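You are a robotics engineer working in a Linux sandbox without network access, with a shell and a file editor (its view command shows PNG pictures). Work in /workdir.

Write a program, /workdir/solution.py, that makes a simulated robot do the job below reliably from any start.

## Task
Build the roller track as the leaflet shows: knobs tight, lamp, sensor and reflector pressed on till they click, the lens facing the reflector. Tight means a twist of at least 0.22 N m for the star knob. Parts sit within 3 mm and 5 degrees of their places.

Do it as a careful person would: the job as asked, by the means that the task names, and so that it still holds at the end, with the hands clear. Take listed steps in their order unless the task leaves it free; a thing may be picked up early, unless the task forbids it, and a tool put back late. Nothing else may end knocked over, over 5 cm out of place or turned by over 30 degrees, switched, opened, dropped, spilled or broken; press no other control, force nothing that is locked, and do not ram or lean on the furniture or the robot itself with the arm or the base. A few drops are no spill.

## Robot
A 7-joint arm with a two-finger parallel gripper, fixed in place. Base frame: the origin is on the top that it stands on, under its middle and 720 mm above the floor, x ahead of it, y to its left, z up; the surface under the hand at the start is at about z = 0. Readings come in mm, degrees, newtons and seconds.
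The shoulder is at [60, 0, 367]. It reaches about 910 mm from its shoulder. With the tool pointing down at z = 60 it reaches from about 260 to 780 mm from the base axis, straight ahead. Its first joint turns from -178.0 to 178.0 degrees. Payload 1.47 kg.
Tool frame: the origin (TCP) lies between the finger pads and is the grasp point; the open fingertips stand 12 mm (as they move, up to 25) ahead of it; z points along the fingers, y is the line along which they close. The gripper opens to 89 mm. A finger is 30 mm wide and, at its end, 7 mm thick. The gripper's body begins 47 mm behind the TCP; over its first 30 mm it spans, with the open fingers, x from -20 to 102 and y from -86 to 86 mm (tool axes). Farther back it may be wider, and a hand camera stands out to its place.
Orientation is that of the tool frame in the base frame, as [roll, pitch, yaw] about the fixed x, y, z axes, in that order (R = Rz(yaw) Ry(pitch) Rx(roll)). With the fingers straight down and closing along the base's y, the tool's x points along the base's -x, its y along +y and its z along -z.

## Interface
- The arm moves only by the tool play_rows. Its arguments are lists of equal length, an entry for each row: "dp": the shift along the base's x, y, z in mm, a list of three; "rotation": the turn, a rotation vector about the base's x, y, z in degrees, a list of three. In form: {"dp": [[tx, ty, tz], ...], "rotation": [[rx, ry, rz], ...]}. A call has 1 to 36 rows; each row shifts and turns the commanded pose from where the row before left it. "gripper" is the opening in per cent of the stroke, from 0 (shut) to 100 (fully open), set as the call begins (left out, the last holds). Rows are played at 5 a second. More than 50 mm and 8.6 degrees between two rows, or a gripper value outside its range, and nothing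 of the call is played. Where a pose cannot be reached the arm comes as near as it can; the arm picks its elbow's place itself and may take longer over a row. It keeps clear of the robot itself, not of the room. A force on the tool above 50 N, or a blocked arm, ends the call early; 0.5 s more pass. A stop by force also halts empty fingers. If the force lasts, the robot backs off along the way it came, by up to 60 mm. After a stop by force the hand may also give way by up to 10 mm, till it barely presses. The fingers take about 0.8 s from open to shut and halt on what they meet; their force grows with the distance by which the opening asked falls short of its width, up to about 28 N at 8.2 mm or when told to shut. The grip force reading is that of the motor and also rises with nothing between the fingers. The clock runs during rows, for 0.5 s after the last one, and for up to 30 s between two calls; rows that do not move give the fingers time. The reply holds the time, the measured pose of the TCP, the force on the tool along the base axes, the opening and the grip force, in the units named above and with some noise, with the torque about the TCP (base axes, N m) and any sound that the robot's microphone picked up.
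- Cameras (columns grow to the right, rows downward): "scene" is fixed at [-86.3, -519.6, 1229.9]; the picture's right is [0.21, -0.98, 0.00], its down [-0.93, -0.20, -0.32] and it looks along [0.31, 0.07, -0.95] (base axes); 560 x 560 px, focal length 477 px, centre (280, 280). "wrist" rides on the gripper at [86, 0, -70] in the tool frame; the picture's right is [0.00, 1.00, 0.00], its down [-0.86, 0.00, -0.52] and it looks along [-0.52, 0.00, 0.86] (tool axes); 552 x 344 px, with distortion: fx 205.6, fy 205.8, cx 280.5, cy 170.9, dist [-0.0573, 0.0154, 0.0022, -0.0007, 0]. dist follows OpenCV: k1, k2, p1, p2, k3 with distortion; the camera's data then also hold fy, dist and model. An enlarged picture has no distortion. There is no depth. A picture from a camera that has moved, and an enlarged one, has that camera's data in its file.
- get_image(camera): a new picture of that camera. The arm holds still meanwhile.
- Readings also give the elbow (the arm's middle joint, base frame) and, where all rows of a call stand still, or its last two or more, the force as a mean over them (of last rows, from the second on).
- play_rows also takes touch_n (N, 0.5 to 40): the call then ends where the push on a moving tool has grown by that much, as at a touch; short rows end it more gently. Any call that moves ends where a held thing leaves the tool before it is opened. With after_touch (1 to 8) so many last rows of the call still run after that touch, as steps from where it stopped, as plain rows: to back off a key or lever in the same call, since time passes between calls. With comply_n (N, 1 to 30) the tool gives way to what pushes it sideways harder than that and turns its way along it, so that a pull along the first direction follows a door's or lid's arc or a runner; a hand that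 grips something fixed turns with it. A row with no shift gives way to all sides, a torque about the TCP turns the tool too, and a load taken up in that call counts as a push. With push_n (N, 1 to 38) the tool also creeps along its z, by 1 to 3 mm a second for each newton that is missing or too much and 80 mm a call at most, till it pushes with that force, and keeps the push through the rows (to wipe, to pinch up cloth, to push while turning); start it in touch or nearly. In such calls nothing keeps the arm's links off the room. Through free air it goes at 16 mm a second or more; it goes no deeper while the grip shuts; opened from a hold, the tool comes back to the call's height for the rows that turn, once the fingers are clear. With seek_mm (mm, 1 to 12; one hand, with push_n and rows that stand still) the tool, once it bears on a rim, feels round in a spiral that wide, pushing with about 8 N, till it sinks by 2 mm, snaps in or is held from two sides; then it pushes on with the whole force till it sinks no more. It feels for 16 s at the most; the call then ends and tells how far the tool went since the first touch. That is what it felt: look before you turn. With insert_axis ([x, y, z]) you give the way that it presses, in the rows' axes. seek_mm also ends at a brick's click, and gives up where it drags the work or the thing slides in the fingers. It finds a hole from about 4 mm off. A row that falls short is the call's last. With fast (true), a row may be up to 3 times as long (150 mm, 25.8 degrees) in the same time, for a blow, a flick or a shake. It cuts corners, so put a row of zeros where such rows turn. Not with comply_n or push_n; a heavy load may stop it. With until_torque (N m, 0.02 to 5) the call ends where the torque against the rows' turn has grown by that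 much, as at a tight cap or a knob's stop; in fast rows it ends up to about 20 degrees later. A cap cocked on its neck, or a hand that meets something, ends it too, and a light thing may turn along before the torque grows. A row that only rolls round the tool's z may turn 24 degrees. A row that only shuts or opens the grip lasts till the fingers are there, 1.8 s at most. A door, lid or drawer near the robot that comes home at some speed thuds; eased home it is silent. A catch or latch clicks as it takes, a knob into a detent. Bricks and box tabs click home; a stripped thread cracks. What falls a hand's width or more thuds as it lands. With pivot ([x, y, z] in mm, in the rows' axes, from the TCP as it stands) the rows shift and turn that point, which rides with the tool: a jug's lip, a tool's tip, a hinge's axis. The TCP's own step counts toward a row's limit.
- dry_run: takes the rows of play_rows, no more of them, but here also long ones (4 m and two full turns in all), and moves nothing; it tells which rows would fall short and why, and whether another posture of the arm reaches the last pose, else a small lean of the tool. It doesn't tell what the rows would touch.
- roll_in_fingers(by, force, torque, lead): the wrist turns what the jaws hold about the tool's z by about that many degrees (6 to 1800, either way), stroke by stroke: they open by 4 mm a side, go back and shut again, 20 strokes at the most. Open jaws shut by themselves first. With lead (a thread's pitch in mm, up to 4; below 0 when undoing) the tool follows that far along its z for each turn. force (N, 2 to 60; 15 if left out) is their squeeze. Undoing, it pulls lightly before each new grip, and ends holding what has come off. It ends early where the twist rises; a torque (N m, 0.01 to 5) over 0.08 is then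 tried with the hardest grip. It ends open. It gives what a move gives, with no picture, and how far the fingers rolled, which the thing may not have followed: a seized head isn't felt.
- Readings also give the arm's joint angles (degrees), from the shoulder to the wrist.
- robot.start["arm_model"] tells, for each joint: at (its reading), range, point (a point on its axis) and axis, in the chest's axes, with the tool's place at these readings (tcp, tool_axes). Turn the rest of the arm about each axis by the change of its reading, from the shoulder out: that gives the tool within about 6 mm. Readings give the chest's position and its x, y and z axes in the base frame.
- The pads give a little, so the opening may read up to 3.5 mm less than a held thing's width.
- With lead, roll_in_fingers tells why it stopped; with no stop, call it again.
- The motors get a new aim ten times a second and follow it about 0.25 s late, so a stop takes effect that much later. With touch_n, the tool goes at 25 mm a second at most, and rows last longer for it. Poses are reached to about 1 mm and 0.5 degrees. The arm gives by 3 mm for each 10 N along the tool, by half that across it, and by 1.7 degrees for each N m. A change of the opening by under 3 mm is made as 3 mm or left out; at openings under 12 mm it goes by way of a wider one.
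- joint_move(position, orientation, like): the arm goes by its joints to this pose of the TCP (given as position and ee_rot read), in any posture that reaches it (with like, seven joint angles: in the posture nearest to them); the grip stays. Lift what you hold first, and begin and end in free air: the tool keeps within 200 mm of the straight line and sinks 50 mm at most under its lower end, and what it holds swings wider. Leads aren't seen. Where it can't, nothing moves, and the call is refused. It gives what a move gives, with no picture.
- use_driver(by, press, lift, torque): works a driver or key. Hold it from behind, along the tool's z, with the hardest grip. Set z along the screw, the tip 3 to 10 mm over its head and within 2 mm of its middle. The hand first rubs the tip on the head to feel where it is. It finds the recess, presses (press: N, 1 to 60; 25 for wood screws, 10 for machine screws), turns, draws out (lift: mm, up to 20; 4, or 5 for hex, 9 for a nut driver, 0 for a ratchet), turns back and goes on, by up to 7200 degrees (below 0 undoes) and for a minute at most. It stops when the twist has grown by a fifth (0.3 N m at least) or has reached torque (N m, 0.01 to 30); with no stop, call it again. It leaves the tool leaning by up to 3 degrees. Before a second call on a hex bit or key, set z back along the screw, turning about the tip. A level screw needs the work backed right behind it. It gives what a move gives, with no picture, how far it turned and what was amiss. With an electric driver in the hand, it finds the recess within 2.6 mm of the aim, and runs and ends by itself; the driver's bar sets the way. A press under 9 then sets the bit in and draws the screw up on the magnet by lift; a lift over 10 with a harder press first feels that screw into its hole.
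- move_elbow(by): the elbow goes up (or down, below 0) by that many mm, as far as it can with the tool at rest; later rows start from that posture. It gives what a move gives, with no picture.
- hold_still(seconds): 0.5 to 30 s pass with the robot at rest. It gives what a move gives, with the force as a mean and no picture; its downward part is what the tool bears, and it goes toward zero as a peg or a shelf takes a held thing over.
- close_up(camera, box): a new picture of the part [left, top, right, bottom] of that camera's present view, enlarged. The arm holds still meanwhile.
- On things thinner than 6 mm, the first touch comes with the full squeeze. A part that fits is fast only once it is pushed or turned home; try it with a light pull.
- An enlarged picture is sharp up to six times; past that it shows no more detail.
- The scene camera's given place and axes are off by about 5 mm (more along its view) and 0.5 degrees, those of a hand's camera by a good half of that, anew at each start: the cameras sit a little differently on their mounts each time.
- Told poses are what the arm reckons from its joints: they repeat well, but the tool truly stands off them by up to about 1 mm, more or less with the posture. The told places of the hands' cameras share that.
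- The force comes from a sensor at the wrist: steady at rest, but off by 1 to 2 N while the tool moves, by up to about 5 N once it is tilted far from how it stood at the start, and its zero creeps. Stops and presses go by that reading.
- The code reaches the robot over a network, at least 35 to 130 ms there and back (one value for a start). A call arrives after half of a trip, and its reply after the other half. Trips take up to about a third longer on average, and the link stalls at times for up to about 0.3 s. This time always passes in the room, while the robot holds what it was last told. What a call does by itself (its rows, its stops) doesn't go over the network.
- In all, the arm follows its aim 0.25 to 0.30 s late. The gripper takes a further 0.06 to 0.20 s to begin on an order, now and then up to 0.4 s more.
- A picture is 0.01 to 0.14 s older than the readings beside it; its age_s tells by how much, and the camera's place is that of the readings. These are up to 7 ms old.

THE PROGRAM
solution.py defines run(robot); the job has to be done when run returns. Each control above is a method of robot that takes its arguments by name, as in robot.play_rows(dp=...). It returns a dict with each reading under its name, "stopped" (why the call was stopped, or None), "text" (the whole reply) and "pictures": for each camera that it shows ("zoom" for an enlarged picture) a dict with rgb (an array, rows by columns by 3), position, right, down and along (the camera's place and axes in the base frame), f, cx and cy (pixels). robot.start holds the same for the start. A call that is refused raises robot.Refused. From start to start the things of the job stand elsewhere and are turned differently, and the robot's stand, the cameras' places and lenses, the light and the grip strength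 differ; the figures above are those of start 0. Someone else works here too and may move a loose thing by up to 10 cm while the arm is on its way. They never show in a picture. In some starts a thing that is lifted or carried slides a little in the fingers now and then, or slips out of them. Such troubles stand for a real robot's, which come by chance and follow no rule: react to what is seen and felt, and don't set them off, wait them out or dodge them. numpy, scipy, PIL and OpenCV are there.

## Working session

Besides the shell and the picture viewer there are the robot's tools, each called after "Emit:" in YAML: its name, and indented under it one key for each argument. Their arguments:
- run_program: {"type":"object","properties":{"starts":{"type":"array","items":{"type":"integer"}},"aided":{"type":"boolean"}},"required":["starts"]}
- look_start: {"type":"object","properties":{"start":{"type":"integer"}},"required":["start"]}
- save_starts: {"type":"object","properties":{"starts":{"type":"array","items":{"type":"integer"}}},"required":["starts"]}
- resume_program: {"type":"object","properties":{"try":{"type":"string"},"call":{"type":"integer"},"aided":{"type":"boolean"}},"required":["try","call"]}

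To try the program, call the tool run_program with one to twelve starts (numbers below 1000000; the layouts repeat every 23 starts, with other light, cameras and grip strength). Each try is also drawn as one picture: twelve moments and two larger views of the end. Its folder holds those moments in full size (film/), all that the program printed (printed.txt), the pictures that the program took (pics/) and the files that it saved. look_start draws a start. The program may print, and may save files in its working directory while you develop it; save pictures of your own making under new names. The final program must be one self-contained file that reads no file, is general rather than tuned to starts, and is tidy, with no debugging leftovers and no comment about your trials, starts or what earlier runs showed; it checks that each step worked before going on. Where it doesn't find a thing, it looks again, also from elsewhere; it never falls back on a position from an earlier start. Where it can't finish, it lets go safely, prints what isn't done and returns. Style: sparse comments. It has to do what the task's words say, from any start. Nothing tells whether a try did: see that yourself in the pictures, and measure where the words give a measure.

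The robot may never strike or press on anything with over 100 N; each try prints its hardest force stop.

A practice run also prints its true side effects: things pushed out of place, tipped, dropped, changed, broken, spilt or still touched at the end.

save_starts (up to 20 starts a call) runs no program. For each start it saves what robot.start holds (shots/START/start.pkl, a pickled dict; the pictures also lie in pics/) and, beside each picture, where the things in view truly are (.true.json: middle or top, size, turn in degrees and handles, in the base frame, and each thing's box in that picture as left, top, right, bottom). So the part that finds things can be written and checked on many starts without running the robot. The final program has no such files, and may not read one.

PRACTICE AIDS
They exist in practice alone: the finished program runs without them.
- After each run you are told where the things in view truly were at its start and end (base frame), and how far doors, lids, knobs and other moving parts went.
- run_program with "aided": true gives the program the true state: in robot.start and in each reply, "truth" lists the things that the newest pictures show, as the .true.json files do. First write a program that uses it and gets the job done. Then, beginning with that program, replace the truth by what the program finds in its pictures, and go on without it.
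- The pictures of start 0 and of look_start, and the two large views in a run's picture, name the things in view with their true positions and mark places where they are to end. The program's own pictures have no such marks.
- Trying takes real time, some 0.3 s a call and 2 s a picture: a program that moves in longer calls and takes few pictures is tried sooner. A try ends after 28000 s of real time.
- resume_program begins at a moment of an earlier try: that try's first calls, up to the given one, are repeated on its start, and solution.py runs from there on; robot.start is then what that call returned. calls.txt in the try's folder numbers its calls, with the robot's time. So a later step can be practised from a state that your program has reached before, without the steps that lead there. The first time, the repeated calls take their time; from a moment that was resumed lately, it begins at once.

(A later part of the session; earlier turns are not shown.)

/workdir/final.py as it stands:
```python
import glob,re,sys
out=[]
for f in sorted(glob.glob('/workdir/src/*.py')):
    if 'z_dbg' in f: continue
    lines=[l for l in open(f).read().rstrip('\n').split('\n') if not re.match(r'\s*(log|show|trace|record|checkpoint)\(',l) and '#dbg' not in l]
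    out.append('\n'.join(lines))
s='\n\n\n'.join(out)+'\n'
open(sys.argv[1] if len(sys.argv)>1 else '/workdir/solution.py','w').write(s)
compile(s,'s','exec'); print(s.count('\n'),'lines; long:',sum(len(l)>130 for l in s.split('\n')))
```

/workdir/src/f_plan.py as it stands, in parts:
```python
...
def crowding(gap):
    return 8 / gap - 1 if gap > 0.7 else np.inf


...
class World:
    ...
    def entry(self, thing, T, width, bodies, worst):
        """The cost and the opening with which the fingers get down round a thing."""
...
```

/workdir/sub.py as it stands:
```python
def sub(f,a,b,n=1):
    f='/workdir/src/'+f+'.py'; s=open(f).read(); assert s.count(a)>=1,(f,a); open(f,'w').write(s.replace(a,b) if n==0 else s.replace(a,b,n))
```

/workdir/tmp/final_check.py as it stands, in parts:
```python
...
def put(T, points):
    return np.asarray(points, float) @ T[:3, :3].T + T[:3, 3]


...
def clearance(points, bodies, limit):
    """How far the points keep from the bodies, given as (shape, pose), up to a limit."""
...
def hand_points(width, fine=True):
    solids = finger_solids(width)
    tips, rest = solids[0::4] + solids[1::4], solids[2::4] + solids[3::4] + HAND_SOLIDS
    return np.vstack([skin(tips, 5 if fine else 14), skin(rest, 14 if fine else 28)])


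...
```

```bash
cd /workdir && grep -v "# picture" runs/039_start30/log.txt | sed -E 's/ q\[[^]]*\]//' | grep -v "hold_\|move_\|lump\|gripper': 100" | cut -c1-190 | sed -n '48,100p'; echo ======; grep -v "# picture" runs/038_start30/log.txt | sed -E 's/ q\[[^]]*\]//' | grep -v "hold_\|move_\|lump\|gripper': 100" | cut -c1-190 | sed -n '9,24p'
```

```text
    . 898.7 play_ [0.0 0.0 0.0] {'gripper': 59.6} p[460.9 -425.3 43.5] r[-162.5 -0.3 -87.8] F[0.53 -0.66 0.35] T[0.08 0.1 0.04] w53.1/0.1  
TROUBLE the fingers missed the guide rail
    . 901.4 play_ [-15.0 -0.3 47.7] {'touch_n': 12} p[442.7 -423.3 81.7] r[-163.3 0.0 -87.8] F[0.7 0.2 0.2] T[-0.03 0.1 0.0] w53.1/0.1  
  check signal lamp [ 593. -514.   26.] score 0.86
  known [('lamp', 593, -513, 26, 0, 1.0), ('sensor', 120, -774, 25, 69, 1.0), ('reflector', 132, -579, 27, 117, 1.0), ('knob', 138, -719, 18, 28, 1.0), ('knob', 129, -445, 18, 37, 1.0), ('kn
  examined guide rail [ 455.1 -395.4    2.7] up [-0.   -0.39 -0.92] yaw -88 [0.83, 0.31]
  drag guide rail cost 40.0 by [   3. -100.    0.]
    . 957.6 play_ [11.7 6.1 -47.5] {'gripper': 0.0} p[455.4 -395.8 93.8] r[179.9 0.1 -178.2] F[0.3 0.0 0.1] T[0.0 0.03 0.0] w0.0/18.6  
  sight guide rail [ 454.5 -395.9    2.7] moved [ 0.5  0.5 -0.2 -0.  -0.1 -0.1] score 0.91
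    . 959.5 play_ [-0.9 -0.3 0.1] {'gripper': 0.0} p[454.9 -396.1 93.8] r[-179.8 0.0 -178.5] F[0.5 -0.5 -0.1] T[0.07 0.04 0.0] w0.0/18.6  
    . 962.5 play_ [-0.4 0.2 -57.7] {'touch_n': 3} p[454.1 -396.0 44.5] r[-179.9 0.0 -178.5] F[0.4 0.1 -0.2] T[-0.01 0.04 0.0] w0.0/18.7 stopped in row 10: the force on the tool changed by as
    . 963.9 play_ [0.0 0.0 0.0] {'push_n': 9 'insert_axis': [0 0 -1]} p[454.8 -397.1 44.3] r[-179.7 0.2 -178.5] F[-2.06 1.97 8.12] T[0.06 0.0 0.04] w0.0/16.6  
    . 969.2 play_ [3.0 -100.0 0.0] {'push_n': 9 'insert_axis': [0 0 -1] 'touch_n': 28} p[458.4 -497.8 43.3] r[-180.0 0.2 -178.1] F[-1.4 3.8 9.8] T[0.09 -0.08 0.05] w0.0/17.0  
    . 971.2 play_ [0.0 0.0 50.0] {} p[455.8 -496.9 87.3] r[179.8 -0.1 -178.1] F[0.1 -0.1 -0.2] T[0.01 0.0 0.0] w0.0/18.7  
  examined guide rail [ 461.7 -494.1    1.5] up [-0.   -0.38 -0.92] yaw -88 [0.93, 0.41]
  grasp guide rail cost 55.7 hold [30.    0.    2.45] open 66 direct False z [ 0.28  0.01 -0.96] rest 1.5
    . 998.8 play_ [-37.2 -49.8 -39.5] {'gripper': 74.2} p[431.8 -524.8 103.2] r[-163.9 0.0 -88.2] F[0.5 0.1 0.3] T[-0.03 0.08 0.0] w65.9/0.1  
  sight guide rail [ 462.4 -494.9    1.5] moved [ 0.8 -0.6  0.2  0.   0.   0.1] score 0.54
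  examined guide rail [ 461.6 -494.     1.4] up [-0.   -0.38 -0.92] yaw -88 [0.91, 0.29]
  grasp guide rail cost 55.7 hold [30.    0.    2.45] open 66 direct False z [ 0.27  0.11 -0.96] rest 1.5
    . 1025.5 play_ [-39.6 -62.7 -39.6] {'gripper': 74.2} p[432.5 -535.0 101.7] r[-164.1 6.0 -86.4] F[0.3 -0.5 -0.3] T[0.06 0.02 0.03] w65.9/0.0  
  sight guide rail [ 462.1 -493.3    1.4] moved [-0.6 -0.5  0.2 -0.  -0.  -0.1] score 0.58
  grasp guide rail cost 54.9 hold [30.    0.    2.45] open 66 direct False z [ 0.27  0.11 -0.96] rest 1.5
    . 1030.6 play_ [0.0 -0.2 0.3] {'gripper': 74.2} p[432.3 -534.6 101.5] r[-163.4 5.7 -86.8] F[0.4 0.0 -0.1] T[-0.02 0.05 0.01] w65.9/0.0  
    . 1032.5 play_ [8.4 2.9 -27.8] {'touch_n': 6} p[440.5 -532.1 74.8] r[-163.8 5.9 -86.8] F[0.3 -0.5 0.4] T[0.05 0.05 0.03] w65.9/0.2  
    . 1035.0 play_ [12.6 5.5 -44.1] {'touch_n': 6} p[453.2 -526.2 30.7] r[-163.8 5.9 -86.3] F[0.3 -0.2 0.0] T[0.01 0.04 0.02] w65.9/0.2  
    . 1036.1 play_ [0.0 0.0 -7.0] {'touch_n': 2} p[453.0 -526.5 30.4] r[-163.8 5.8 -86.3] F[0.3 0.0 0.0] T[0.01 0.04 0.02] w65.9/0.1 stopped in row 3: the force on the tool changed by as muc
    . 1037.8 play_ [0.0 0.0 0.0] {'gripper': 0.0} p[453.2 -527.1 31.3] r[-163.7 5.6 -86.4] F[-0.27 0.26 1.62] T[0.05 0.12 0.01] w44.5/22.7  
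    . 1041.4 play_ [0.0 0.0 75.0] {'touch_n': 12} p[453.3 -526.0 104.6] r[-163.6 5.5 -86.3] F[0.3 -0.1 -2.2] T[-0.04 0.05 0.02] w44.5/22.7  
  hand#41 H148 4.0 -0.2 4.9 21.4 0.78
  park guide rail at [565. 184.  31.] up [ 0.   0.8 -0.7] z [ 0.41 -0.76 -0.5 ]
    . 1073.8 play_ [24.4 394.5 195.4] {} p[477.3 -131.7 299.9] r[-178.7 0.1 -26.1] F[0.3 -0.2 -2.2] T[0.0 0.01 0.0] w44.2/22.3  
    . 1078.3 play_ [90.1 359.6 -205.9] {} p[568.2 227.8 94.3] r[121.2 14.8 36.8] F[0.3 -0.7 -3.2] T[0.01 -0.05 0.01] w44.2/22.6  
  hand#43 H148 5.8 0.1 -0.9 12.4 0.64
    . 1086.3 play_ [0.1 0.7 0.2] {} p[567.7 228.2 94.1] r[117.8 21.0 25.3] F[0.5 -1.2 -3.7] T[-0.04 -0.04 -0.02] w44.2/22.2  
    . 1089.4 play_ [-0.1 0.3 -65.7] {'touch_n': 4} p[567.9 228.5 43.7] r[117.3 20.9 25.3] F[0.4 -1.2 -0.8] T[-0.07 -0.06 0.03] w44.2/22.2 stopped in row 10: the force on the tool changed by 
    . 1090.8 play_ [0.0 0.0 0.0] {'gripper': 56.5} p[567.7 228.5 43.5] r[117.4 21.0 25.3] F[0.29 -0.86 -1.34] T[-0.09 0.0 -0.03] w50.6/0.0  
    . 1092.5 play_ [-13.8 52.4 25.8] {} p[553.6 280.8 69.4] r[117.4 20.9 25.3] F[0.3 -1.7 -1.6] T[-0.09 -0.03 0.01] w50.6/0.0  
  examined guide rail [556.2 183.6  21.4] up [-0.    1.   -0.02] yaw 60 [0.88, 0.73]
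  grasp guide rail cost 21.7 hold [ 0.  12.   1.5] open 25 direct False z [-0.02  0.01 -1.  ] rest 0.5
    . 1116.4 play_ [-5.4 -11.6 -38.7] {'gripper': 28.1} p[550.1 186.4 124.8] r[-178.6 0.2 60.1] F[0.4 0.0 -0.5] T[0.0 0.05 0.0] w24.3/0.1  
  sight guide rail [556.3 183.4  21.4] moved [-0.1  0.   0.2  0.  -0.   0. ] score 0.85
  grasp guide rail cost 21.0 hold [ 0.  12.   1.5] open 25 direct False z [-0.02  0.01 -1.  ] rest 0.5
    . 1118.4 play_ [-0.2 0.5 0.1] {'gripper': 28.1} p[549.2 187.1 124.9] r[-178.6 0.2 60.2] F[0.6 -0.1 -0.3] T[0.01 0.08 0.0] w24.3/0.1  
    . 1120.3 play_ [0.2 0.3 -29.8] {'touch_n': 6} p[549.8 187.9 95.2] r[-178.9 -0.2 59.8] F[0.2 0.1 -0.3] T[-0.02 0.03 0.0] w24.3/0.1  
    . 1122.8 play_ [-1.2 -0.1 -45.1] {'touch_n': 6} p[548.3 187.5 50.0] r[-178.9 -0.2 59.9] F[0.1 -0.2 -0.1] T[0.02 0.01 0.01] w24.3/0.0  
    . 1123.9 play_ [0.0 0.0 0.0] {'gripper': 0.0} p[548.4 187.3 50.1] r[-179.0 -0.2 59.9] F[0.25 -0.27 0.11] T[-0.01 -0.03 0.04] w3.8/21.5  
    . 1127.6 play_ [0.0 0.0 75.0] {'touch_n': 12} p[548.3 187.8 125.4] r[-178.9 -0.2 59.9] F[0.8 0.1 -1.9] T[-0.02 0.11 0.0] w3.8/21.3  
  hand#48 H0 -0.0 -0.6 0.2 -0.9 0.69
  park guide rail at [513. 189.  17.] up [0.  0.8 0.6] z [ 0.02 -0.64 -0.77]
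    . 1135.4 play_ [-35.9 18.1 -35.2] {} p[512.6 206.0 90.3] r[140.3 -0.8 0.7] F[0.4 -0.1 -2.7] T[0.01 0.05 -0.04] w3.8/21.6  
  hand#49 H0 -0.0 -0.4 0.5 -0.6 0.91
    . 1137.3 play_ [-0.8 0.5 0.6] {} p[511.6 206.3 90.2] r[140.3 -0.8 0.7] F[0.4 -0.3 -3.0] T[-0.02 0.04 -0.04] w3.8/21.2  
======
    . 699.4 play_ [0.0 0.0 50.0] {} p[467.9 -290.7 88.4] r[-180.0 -0.1 -177.1] F[0.4 0.3 -0.7] T[-0.04 0.05 -0.01] w0.0/16.5  
  examined guide rail [ 473.2 -291.2    2. ] up [-0.   -0.39 -0.92] yaw -88 [0.84, 0.24]
  grasp guide rail cost 55.5 hold [0.         0.         2.44444444] open 53 direct False z [ 0.28  0.01 -0.96] rest 1.5
    . 723.2 play_ [-31.5 -24.9 -38.8] {'gripper': 59.6} p[442.6 -291.3 103.8] r[-163.6 -0.2 -88.5] F[0.5 -0.2 -0.1] T[0.03 0.05 0.01] w52.8/0.1  
  sight guide rail [ 474.  -290.9    2. ] moved [-0.3 -0.7  0.3 -0.  -0.  -0.1] score 0.82
  grasp guide rail cost 55.0 hold [0.         0.         2.44444444] open 53 direct False z [ 0.28  0.01 -0.96] rest 1.5
    . 726.2 play_ [1.1 -0.6 -0.4] {'gripper': 59.6} p[444.0 -292.3 103.9] r[-163.5 0.3 -87.9] F[0.4 -0.4 -0.4] T[0.05 0.03 0.02] w52.8/0.0  
    . 728.2 play_ [7.7 0.6 -29.3] {'touch_n': 6} p[451.5 -291.6 74.2] r[-163.8 -0.1 -88.3] F[0.4 0.0 -0.1] T[0.0 0.04 0.01] w52.8/0.1  
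    . 730.6 play_ [12.9 0.4 -42.8] {'touch_n': 6} p[464.6 -290.8 31.3] r[-163.9 0.0 -87.9] F[0.6 0.1 -0.5] T[-0.01 0.05 0.01] w52.8/0.0  
    . 731.9 play_ [0.0 0.0 -7.0] {'touch_n': 2} p[464.4 -291.8 30.9] r[-164.0 0.0 -87.9] F[0.8 -0.4 0.8] T[0.04 0.15 0.03] w52.8/0.4 stopped in row 4: the force on the tool changed by as muc
    . 733.4 play_ [0.0 0.0 0.0] {'gripper': 0.0} p[464.2 -291.5 31.4] r[-163.7 -0.2 -87.9] F[0.63 -0.26 0.83] T[-0.18 0.07 -0.04] w43.5/21.8  
    . 737.1 play_ [-4.0 0.0 75.0] {'touch_n': 12} p[459.8 -291.0 105.6] r[-163.8 -0.2 -87.9] F[0.7 0.1 -2.1] T[-0.03 0.09 0.0] w43.5/21.9  
  hand#8 H0 -0.0 0.1 -0.1 -0.5 0.87
  park guide rail at [ -29. -520.   31.] up [ 0.   0.8 -0.7] z [-0.83 -0.01 -0.56]
    . 745.1 play_ [-472.8 -228.4 -13.9] {} p[-12.4 -520.5 92.0] r[124.5 -0.2 -89.9] F[0.6 -1.6 -1.7] T[0.14 -0.03 -0.22] w43.5/22.0  
  hand#10 H0 -0.0 0.4 0.2 0.3 0.95
```

```bash
cd /workdir && python3 - <<'E'
from sub import sub
sub('f_plan', '''44.3, [1], 5 + abs(x) / 12, style="scrape")''', '''44.3, [1], 5 + abs(x) / 5, style="scrape")''')
sub('f_plan', '''        self.floor = -2 if style == "scrape" else 1.9
''', '''        self.floor, self.spares = (-2, (22, 14)) if style == "scrape" else (1.9, (22, 32, 14, 9))
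''')
sub('f_plan', '''self.entry(thing, T, hold.width, bodies, worst - total)''', '''self.entry(thing, T, hold, bodies, worst - total)''')
sub('f_plan', '''    def entry(self, thing, T, width, bodies, worst):''', '''    def entry(self, thing, T, hold, bodies, worst):''')
sub('f_plan', '''        shut = clearance(put(T, hand_points(round(width))), bodies, 8)
        for spare in (22, 32, 14, 9) if crowding(shut) < worst else ():
            opening = round(width + spare)''', '''        shut = clearance(put(T, hand_points(round(hold.width))), bodies, 8)
        for spare in hold.spares if crowding(shut) < worst else ():
            opening = round(hold.width + spare)''')
E
grep -c "passed its limit" runs/02[4-9]*/log.txt runs/03[0-2]*/log.txt | grep -v ":0"; for f in runs/032_start73/log.txt; do grep -v "# picture" $f | grep -B9 -A4 "passed its limit" | sed -E 's/ q\[[^]]*\]//' | grep -v "lump" | cut -c1-230; done
```

```text
runs/029_start59/log.txt:4
runs/032_start73/log.txt:2
  examined star knob [ 315.2 -455.8   17.5] up [0. 0. 1.] yaw -94 [0.87, 0.09]
  drag star knob cost 32.3 by [-22.  12.   0.]
    . 295.1 play_ [-12.3 -22.9 -48.1] {'gripper': 0.0} p[315.2 -455.8 109.3] r[-179.6 0.0 -3.7] F[0.2 -0.1 0.0] T[0.04 0.05 0.0] w0.0/17.5  
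    . 296.1 hold_  {'seconds': 0.5} p[315.1 -455.7 109.5] r[-179.6 0.0 -3.6] F[0.21 0.05 -0.12] T[0.02 0.02 -0.01] w0.0/17.6  
  sight star knob [ 315.2 -455.8   17.5] moved [-0.1 -0.   0.  -0.  -0.  -0.3] score 0.94
    . 297.1 play_ [0.1 -0.1 -0.2] {'gripper': 0.0} p[315.2 -455.6 109.5] r[179.7 -0.3 -3.6] F[0.0 -0.1 0.2] T[0.04 0.02 0.0] w0.0/16.7  
    . 300.1 play_ [-0.0 -0.2 -58.2] {'touch_n': 3} p[314.7 -455.7 59.2] r[180.0 0.3 -4.1] F[0.0 0.3 1.0] T[0.01 0.04 -0.01] w0.0/18.2 stopped in row 10: the force on the tool changed by as much as was asked; the commanded pose now
    . 301.6 play_ [0.0 0.0 0.0] {'push_n': 9 'insert_axis': [0 0 -1]} p[316.0 -457.4 59.1] r[179.9 0.2 -4.1] F[-1.28 2.39 8.2] T[0.01 0.09 0.0] w0.0/17.8  
    . 302.7 play_ [-21.7 12.5 0.0] {'push_n': 9 'insert_axis': [0 0 -1] 'touch_n': 28} p[311.6 -454.1 59.2] r[179.6 -0.3 -4.1] F[0.1 0.1 1.3] T[0.06 0.12 0.0] w0.0/17.2 stopped in row 4: the force on the tool passed its limit at 5
    . 304.8 play_ [0.0 0.0 50.0] {} p[312.0 -454.0 108.8] r[179.5 -0.3 -4.1] F[0.2 0.2 -0.3] T[0.0 0.04 0.0] w0.0/17.0  
    . 307.4 play_ [14.3 20.1 48.7] {'gripper': 100.0} p[325.9 -434.1 157.8] r[180.0 0.0 54.2] F[-0.2 0.0 0.0] T[0.03 -0.02 -0.01] w88.7/0.0  
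    . 308.4 hold_  {'seconds': 0.5} p[325.9 -434.2 157.6] r[-180.0 0.0 54.1] F[-0.11 -0.06 0.02] T[0.04 0.01 -0.01] w88.7/0.1  
    . 312.5 play_ [-2.2 -41.8 -0.1] {'gripper': 100.0} p[323.6 -475.4 157.3] r[-179.8 0.0 -61.0] F[0.5 0.5 0.0] T[-0.04 0.09 -0.01] w88.7/0.2  
--
  examined star knob [ 312.  -455.2   17.5] up [0. 0. 1.] yaw 86 [0.93, 0.08]
  grasp star knob cost 11.1 hold [ 0.  0. 28.] open 39 direct False z [ 0.21 -0.02 -0.98] rest 0
    . 343.5 play_ [4.8 1.9 -32.3] {'gripper': 43.8} p[291.8 -453.0 125.5] r[-167.9 -0.2 -94.1] F[0.3 0.0 -0.8] T[0.04 0.02 0.01] w38.9/0.1  
    . 344.6 hold_  {'seconds': 0.5} p[292.0 -453.2 125.4] r[-167.9 -0.2 -94.0] F[0.15 -0.21 -0.64] T[0.06 0.0 0.0] w38.9/0.1  
  sight star knob [ 312.2 -455.3   17.5] moved [-0.1 -0.2  0.   0.  -0.  -0.1] score 0.98
  grasp star knob cost 11.3 hold [ 0.  0. 28.] open 39 direct False z [ 0.21 -0.02 -0.98] rest 0
    . 356.1 play_ [-0.3 -0.5 -0.4] {'gripper': 43.8} p[291.4 -453.9 125.5] r[-167.9 -0.2 -94.0] F[-0.1 -0.2 -0.7] T[0.05 -0.03 0.0] w38.9/0.1  
    . 358.0 play_ [6.5 -0.3 -29.8] {'touch_n': 6} p[298.0 -454.5 95.3] r[-168.4 0.0 -94.5] F[0.1 -0.2 0.0] T[0.05 0.01 0.0] w38.9/0.1  
    . 360.4 play_ [9.2 -0.4 -43.7] {'touch_n': 6} p[305.0 -454.7 61.0] r[-168.0 -0.1 -94.0] F[0.0 -0.5 -0.1] T[0.09 0.0 0.0] w39.1/0.1 stopped in row 6: the force on the tool passed its limit at 50 N (the readings are from after t
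TROUBLE the fingers met something
    . 363.1 play_ [-10.4 0.8 48.9] {'touch_n': 12} p[294.3 -453.5 109.9] r[-168.0 -0.1 -94.0] F[0.0 -0.2 -0.5] T[0.05 -0.02 0.0] w38.9/0.1  
    . 365.5 play_ [18.2 0.9 210.1] {'gripper': 100.0} p[311.8 -452.6 319.7] r[179.9 -0.3 -140.9] F[0.2 0.3 -0.2] T[-0.03 0.03 -0.02] w88.7/0.0  
    . 366.5 hold_  {'seconds': 0.5} p[312.0 -452.6 319.3] r[179.9 -0.2 -140.8] F[0.16 0.27 0.05] T[-0.01 0.03 -0.02] w88.7/0.1  
```

```bash
cd /workdir && grep -v "# picture" runs/029_start59/log.txt | grep -B4 -A1 "passed its limit" | sed -E 's/ q\[[^]]*\]//' | grep -v "lump" | cut -c1-250; grep -E "^STEP|examined|grasp|drag|TROUBLE|park|frame" runs/032_start73/log.txt | cut -c1-150 | sed -n '10,50p'; sed -n '/^FRAME_BULK/,/^LEAFLET =/p;/^TOP/p' src/b_shapes.py | head -20;  sed -n '/^def frame_/,/^def roller/p' src/b_shapes.py
```

```text
  touch [1.17289249 0.33699391 6.94626316]
    . 1452.4 play_ [0.0 0.0 0.0] {'push_n': 7 'insert_axis': [0 0 -1] 'comply_n': 1} p[363.5 -23.3 94.1] r[179.9 19.4 -150.0] F[1.4 0.34 2.23] T[0.11 -0.01 0.01] w30.0/27.9  
  felt [ 2.79032457  1.44365543 -1.59173164]
    . 1454.6 play_ [0.0 0.0 0.0] {'push_n': 12 'insert_axis': [0 0 -1]} p[363.8 -23.4 93.8] r[-179.9 19.5 -149.9] F[-1.06 -0.16 11.36] T[0.12 0.02 0.01] w30.0/28.0  
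    . 1457.5 play_ [0.0 0.0 0.0] {'push_n': 19 'insert_axis': [0 0 -1]} p[363.6 -22.8 92.5] r[179.8 19.6 -150.0] F[-1.0 1.05 18.17] T[0.14 -0.11 0.03] w29.5/27.5 stopped in row 8: the force on the tool passed its limit at 50 N (the readings are from 
    . 1458.5 play_ [0.0 0.0 0.0] {'push_n': 25 'insert_axis': [0 0 -1]} p[363.5 -23.0 92.4] r[179.9 19.5 -149.9] F[-4.13 -2.69 13.96] T[0.05 0.02 -0.01] w29.5/27.8 stopped in row 2: the force on the tool passed its limit at 50 N (the readings are fro
    . 1459.6 play_ [0.0 0.0 0.0] {'push_n': 31 'insert_axis': [0 0 -1]} p[363.8 -23.3 92.7] r[180.0 19.5 -149.8] F[-3.76 -0.95 16.67] T[0.11 0.03 0.02] w29.5/27.7 stopped in row 3: the force on the tool passed its limit at 50 N (the readings are from
    . 1460.9 play_ [0.0 0.0 0.0] {'push_n': 37 'insert_axis': [0 0 -1]} p[364.0 -22.6 93.6] r[180.0 19.7 -149.7] F[-7.1 -2.22 27.57] T[0.21 -0.01 0.02] w29.5/28.0 stopped in row 4: the force on the tool passed its limit at 52 N (the readings are from
    . 1462.3 play_ [0.0 0.0 4.0] {} p[363.6 -22.8 96.5] r[180.0 19.6 -149.8] F[-0.3 -0.6 -0.2] T[0.1 -0.01 0.01] w29.5/27.8  
  examined star knob [ 274.8 -313.    12.4] up [-0.84 -0.45  0.3 ] yaw 66 [0.86, 0.18]
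  grasp star knob cost 13.5 hold [ 0.  0. 28.] open 39 direct False z [ 0.31  0.03 -0.95] rest 0
  grasp star knob cost 14.5 hold [ 0.  0. 28.] open 39 direct False z [ 0.31  0.04 -0.95] rest 0
TROUBLE the fingers missed the star knob
  examined star knob [ 315.2 -455.8   17.5] up [0. 0. 1.] yaw -94 [0.87, 0.09]
  drag star knob cost 32.3 by [-22.  12.   0.]
  examined star knob [ 312.  -455.2   17.5] up [0. 0. 1.] yaw 86 [0.93, 0.08]
  grasp star knob cost 11.1 hold [ 0.  0. 28.] open 39 direct False z [ 0.21 -0.02 -0.98] rest 0
  grasp star knob cost 11.3 hold [ 0.  0. 28.] open 39 direct False z [ 0.21 -0.02 -0.98] rest 0
TROUBLE the fingers met something
  examined star knob [ 312.2 -455.1   17.5] up [0. 0. 1.] yaw -94 [0.93, 0.3]
  drag star knob cost 40.0 by [-23.  39.   0.]
  examined star knob [ 287.7 -414.4   12.6] up [-0.01 -0.95  0.31] yaw 22 [0.9, 0.11]
  grasp star knob cost 11.4 hold [ 0.  0. 28.] open 52 direct False z [ 0.01 -0.33 -0.94] rest 0
  grasp star knob cost 10.7 hold [ 0.  0. 28.] open 52 direct False z [ 0.01 -0.33 -0.94] rest 0
  park star knob at [ 133. -569.    0.] up [0. 0. 1.] z [ 0.8  -0.11 -0.59]
  grasp star knob cost 12.6 hold [ 0.  0. 28.] open 44 direct False z [ 0.08 -0.46 -0.88] rest 0
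  grasp star knob cost 12.2 hold [ 0.  0. 28.] open 44 direct False z [ 0.08 -0.46 -0.88] rest 0
  park star knob at [   3. -339.    0.] up [0. 0. 1.] z [-0.53 -0.52 -0.67]
  grasp steel roller cost 4.1 hold [0. 0. 0.] open 52 direct True z [-0.1   0.27 -0.96] rest 0
  grasp steel roller cost 3.3 hold [0. 0. 0.] open 52 direct True z [-0.15  0.23 -0.96] rest 0
STEP 1 steel roller calls 251 t 612.1
  grasp steel roller cost 2.0 hold [0. 0. 0.] open 52 direct True z [-0.02  0.   -1.  ] rest 0
  grasp steel roller cost 2.1 hold [0. 0. 0.] open 52 direct True z [ 0.01  0.   -1.  ] rest 0
STEP 2 steel roller calls 271 t 655.3
  grasp steel roller cost 4.3 hold [0. 0. 0.] open 52 direct True z [-0.2   0.   -0.98] rest 0
  grasp steel roller cost 3.6 hold [0. 0. 0.] open 52 direct True z [-0.21 -0.   -0.98] rest 0
STEP 3 steel roller calls 291 t 705.8
  grasp steel roller cost 3.1 hold [0. 0. 0.] open 52 direct True z [ 0.01 -0.03 -1.  ] rest 0
  grasp steel roller cost 2.0 hold [0. 0. 0.] open 52 direct True z [-0.    0.01 -1.  ] rest 0
STEP 4 steel roller calls 310 t 748.0
  examined steel roller [323.6 -82.4  15.3] up [-0.01 -0.    1.  ] yaw -1 [0.55, 0.54]
  drag steel roller cost 17.5 by [100.  -1.   0.]
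  examined steel roller [324.  -83.   13.9] up [ 0. -0.  1.] yaw -0 [0.56, 0.55]
  examined steel roller [414.6 -83.   16.8] up [-0.06  0.    1.  ] yaw 1 [0.56, 0.05]
  grasp steel roller cost 4.2 hold [0. 0. 0.] open 39 direct True z [-0.06  0.27 -0.96] rest 0
  grasp steel roller cost 4.2 hold [0. 0. 0.] open 52 direct True z [-0.02  0.14 -0.99] rest 0
STEP 5 brake roller calls 369 t 893.8
  grasp brake roller cost -0.6 hold [0. 0. 0.] open 52 direct True z [-0. -0. -1.] rest 0
  examined brake roller [ -16.3 -489.3   14.4] up [-0. -0.  1.] yaw -90 [0.95, 0.02]
  grasp brake roller cost -0.6 hold [0. 0. 0.] open 52 direct True z [-0.  0. -1.] rest 0
TOP = 52.0
def frame_shapes():
    """The frame as seen and as bumped into: x runs toward the end stop, y toward the lamp's side."""
    seen = [box((186, 214), (-58, 58), (22, TOP), "blue"), box((-188, -168), (-58, 58), (12, 32), "blue")]
    bulk = list(seen)
    for s in (1, -1):
        wall, flange = sorted((s * 58, s * 70.3)), sorted((s * 70.3, s * 104))
        seen += [box((-190, 214), flange, (TOP - 4, TOP), "blue"), box((-190, 214), wall, (0, TOP - 12), "blue")]
        for a, b in zip([-190, *(SLOTS + 4.7)], [*(SLOTS - 4.7), 214]):
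            ridge = (a + 3 * (a > -190), b - 3 * (b < 214))
            seen.append(Solid(np.vstack([corners((a, b), wall, (TOP - 12, TOP - 3)), corners(ridge, wall, [TOP])]), "blue"))
        peg = np.vstack([corners((-5, 5), (-5, 5), (0, 12)), corners((-3.3, 3.3), (-3.3, 3.3), [15])])
        seen += [Solid(peg + [PEG_U, s * SIDE_V, TOP]),
                 lathe([(4, 0), (4, 22), (2.2, 26)], at=(PIN_U, s * 32, TOP), sides=16)]
        bulk += [box((-190, 214), wall, (0, TOP)), box((-190, 214), flange, (TOP - 4, TOP)),
                 box((-190, 214), sorted((s * 70, s * 97)), (0, 4)),
                 post(7, 0, 15, (PEG_U, s * SIDE_V, TOP)), post(4, 0, 26, (PIN_U, s * 32, TOP))]
    seen += [lathe([(3, 0), (3, 14.5), (2, 16)], at=(u, v, TOP), sides=16) for u, v in STUDS]
    seen.append(lathe([(8, 0), (8, 9), (6, 12)], at=(SOCKET_U, SIDE_V, TOP), creases=False))
    bulk += [post(3, 0, 16, (u, v, TOP)) for u, v in STUDS] + [post(8, 0, 12, (SOCKET_U, SIDE_V, TOP))]
    return Shape(seen), Shape(bulk)


def roller_shape(tone):
```

```bash
cd /workdir && python3 final.py && python3 lint.py solution.py; diff tmp/final_v1.py solution.py; cp solution.py tmp/final_v2.py; md5sum solution.py; awk 'length>135' solution.py | wc -l; python3 -c "
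import importlib.util
s=importlib.util.spec_from_file_location('s','solution.py'); m=importlib.util.module_from_spec(s); s.loader.exec_module(m); print('ok')"
```

```text
2225 lines; long: 0
unused def run
undefined set()
1174c1174,1175
<     Its style is "flat", "round", "rough" (the part may turn as the fingers shut) or "scrape" (they slide on the table)."""
---
>     Its style is "flat", "round", "rough" (the part may turn as the fingers shut) or "scrape" (they slide on the table).
>     A part that is held by its very end may hang down, by as much as its droop."""
1176c1177
<     def __init__(self, centre, line, width, bites, cost=0.0, max_tilt=-1, style="flat"):
---
>     def __init__(self, centre, line, width, bites, cost=0.0, max_tilt=-1, style="flat", droop=0):
1178c1179
<         self.bites, self.cost, self.max_tilt, self.style = bites, cost, max_tilt, style
---
>         self.bites, self.cost, self.max_tilt, self.style, self.droop = bites, cost, max_tilt, style, droop
1180c1181,1187
<         self.floor = -2 if style == "scrape" else 1.9
---
>         self.floor, self.spares = (-2, (22, 14)) if style == "scrape" else (1.9, (22, 32, 14, 9))
> 
>     def arc(self, place):
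>         """The shifts from a place through which a drooping part is laid down there, over its free end."""
>         lever = self.droop * place[:3, 0] * np.sign(self.centre[0])
>         angles = np.radians(range(90, 29, -15)) if self.droop else []
>         return [1.15 * (np.cos(a) - 1) * lever + 0.95 * np.sin(a) * self.droop * Z for a in angles]
1185c1192
< ROLLER_HOLDS += [Hold((x, 0, 0), X, 8, (9, 6), abs(x) / 10, style="round") for x in (72.5, -72.5, 75, -75)]
---
> ROLLER_HOLDS += [Hold((x, 0, 0), X, 8, (9, 6), abs(x) / 10, style="round", droop=130) for x in (72.5, -72.5, 75, -75)]
1191c1198
<     + [Hold((x, 0, 5.5), unit((0, 4, -1)), 45.4, [1.3], 5 + abs(x) / 12, style="scrape") for x in (0, 30, -30)],
---
>     + [Hold((x, 0, 2.45), unit((0, 9, -1)), 44.3, [1], 5 + abs(x) / 5, style="scrape") for x in (0, 30, -30)],
1401c1408
<                 fit_cost, opening = self.entry(thing, T, hold.width, bodies, worst - total) if total < worst else (0, None)
---
>                 fit_cost, opening = self.entry(thing, T, hold, bodies, worst - total) if total < worst else (0, None)
1413c1420
<     def entry(self, thing, T, width, bodies, worst):
---
>     def entry(self, thing, T, hold, bodies, worst):
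1416,1418c1423,1425
<         shut = clearance(put(T, hand_points(round(width))), bodies, 8)
<         for spare in (22, 32, 14, 9) if crowding(shut) < worst else ():
<             opening = round(width + spare)
---
>         shut = clearance(put(T, hand_points(round(hold.width))), bodies, 8)
>         for spare in hold.spares if crowding(shut) < worst else ():
>             opening = round(hold.width + spare)
1557,1558c1564,1565
<             q = self.posture(T)
<             if q is None or any(self.posture(shifted(T, BACK_OFF * away), q) is None for away in (Z, -T[:3, 2])):
---
>             q, arc = self.posture(T), grasp.hold.arc(place)
>             if q is None or any(self.posture(shifted(T, away), q) is None for away in (BACK_OFF * Z, -BACK_OFF * T[:3, 2], *arc)):
1561,1562c1568,1571
<             points = np.vstack([swept(hand, Z, [0, 30, BACK_OFF]), swept(hand, -T[:3, 2], [30, BACK_OFF])])
<             cost += 3 * crowding(clearance(points, bodies, 20) / 2.5) + self.intrusion(hand) / 10
---
>             points = np.vstack([swept(hand, Z, [0, 30, BACK_OFF]), swept(hand, -T[:3, 2], [30, BACK_OFF])]
>                                + [hand + shift for shift in arc]
>                                + [put(place, part_points(thing.kind)) + shift * [1, 1, 0.2] for shift in arc])
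>             cost += 3 * crowding(clearance(points, bodies, 20) / 2.5) + self.intrusion(points) / 5
1571c1580
<     def route(self, start, roll, goal, load, bodies):
---
>     def route(self, start, roll, goal, load, bodies, lowest=0):
1586c1595
<         for berth, (height, radius, bulge) in itertools.product((45, 14), ways):
---
>         for berth, (height, radius, bulge) in itertools.product((45, 14), [way for way in ways if way[0] >= lowest]):
1796c1805
<         if self.grasp.hold.style == "rough":
---
>         if self.grasp.hold.style == "rough" or self.grasp.hold.droop:
1858c1867
<         arm = self.arm
---
>         arm, droop = self.arm, self.grasp.hold.droop if self.held else 0
1861,1862c1870,1871
<             load = np.vstack([load, put(self.in_hand, part_points(self.held.kind))])
<         path = self.world.route(arm.T, arm.joints[6], goal, load, self.world.bodies(self.held))
---
>             load = np.vstack([load, swept(put(self.in_hand, part_points(self.held.kind)), Z, range(0, droop + 1, 65))])
>         path = self.world.route(arm.T, arm.joints[6], goal, load, self.world.bodies(self.held), 2 * droop)
1998c2007,2008
<             self.travel(shifted(T, 50 * Z))
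---
>             way = [*self.grasp.hold.arc(place), 50 * Z]
>             self.travel(shifted(T, way[0]))
2001c2011
<             self.move([shifted(T, 50 * Z)], 10)
---
>             self.move([shifted(T, shift) for shift in way], 10)
c55a6fc331a3c70fdcdd5bbf765b88b6  solution.py
0
ok
```

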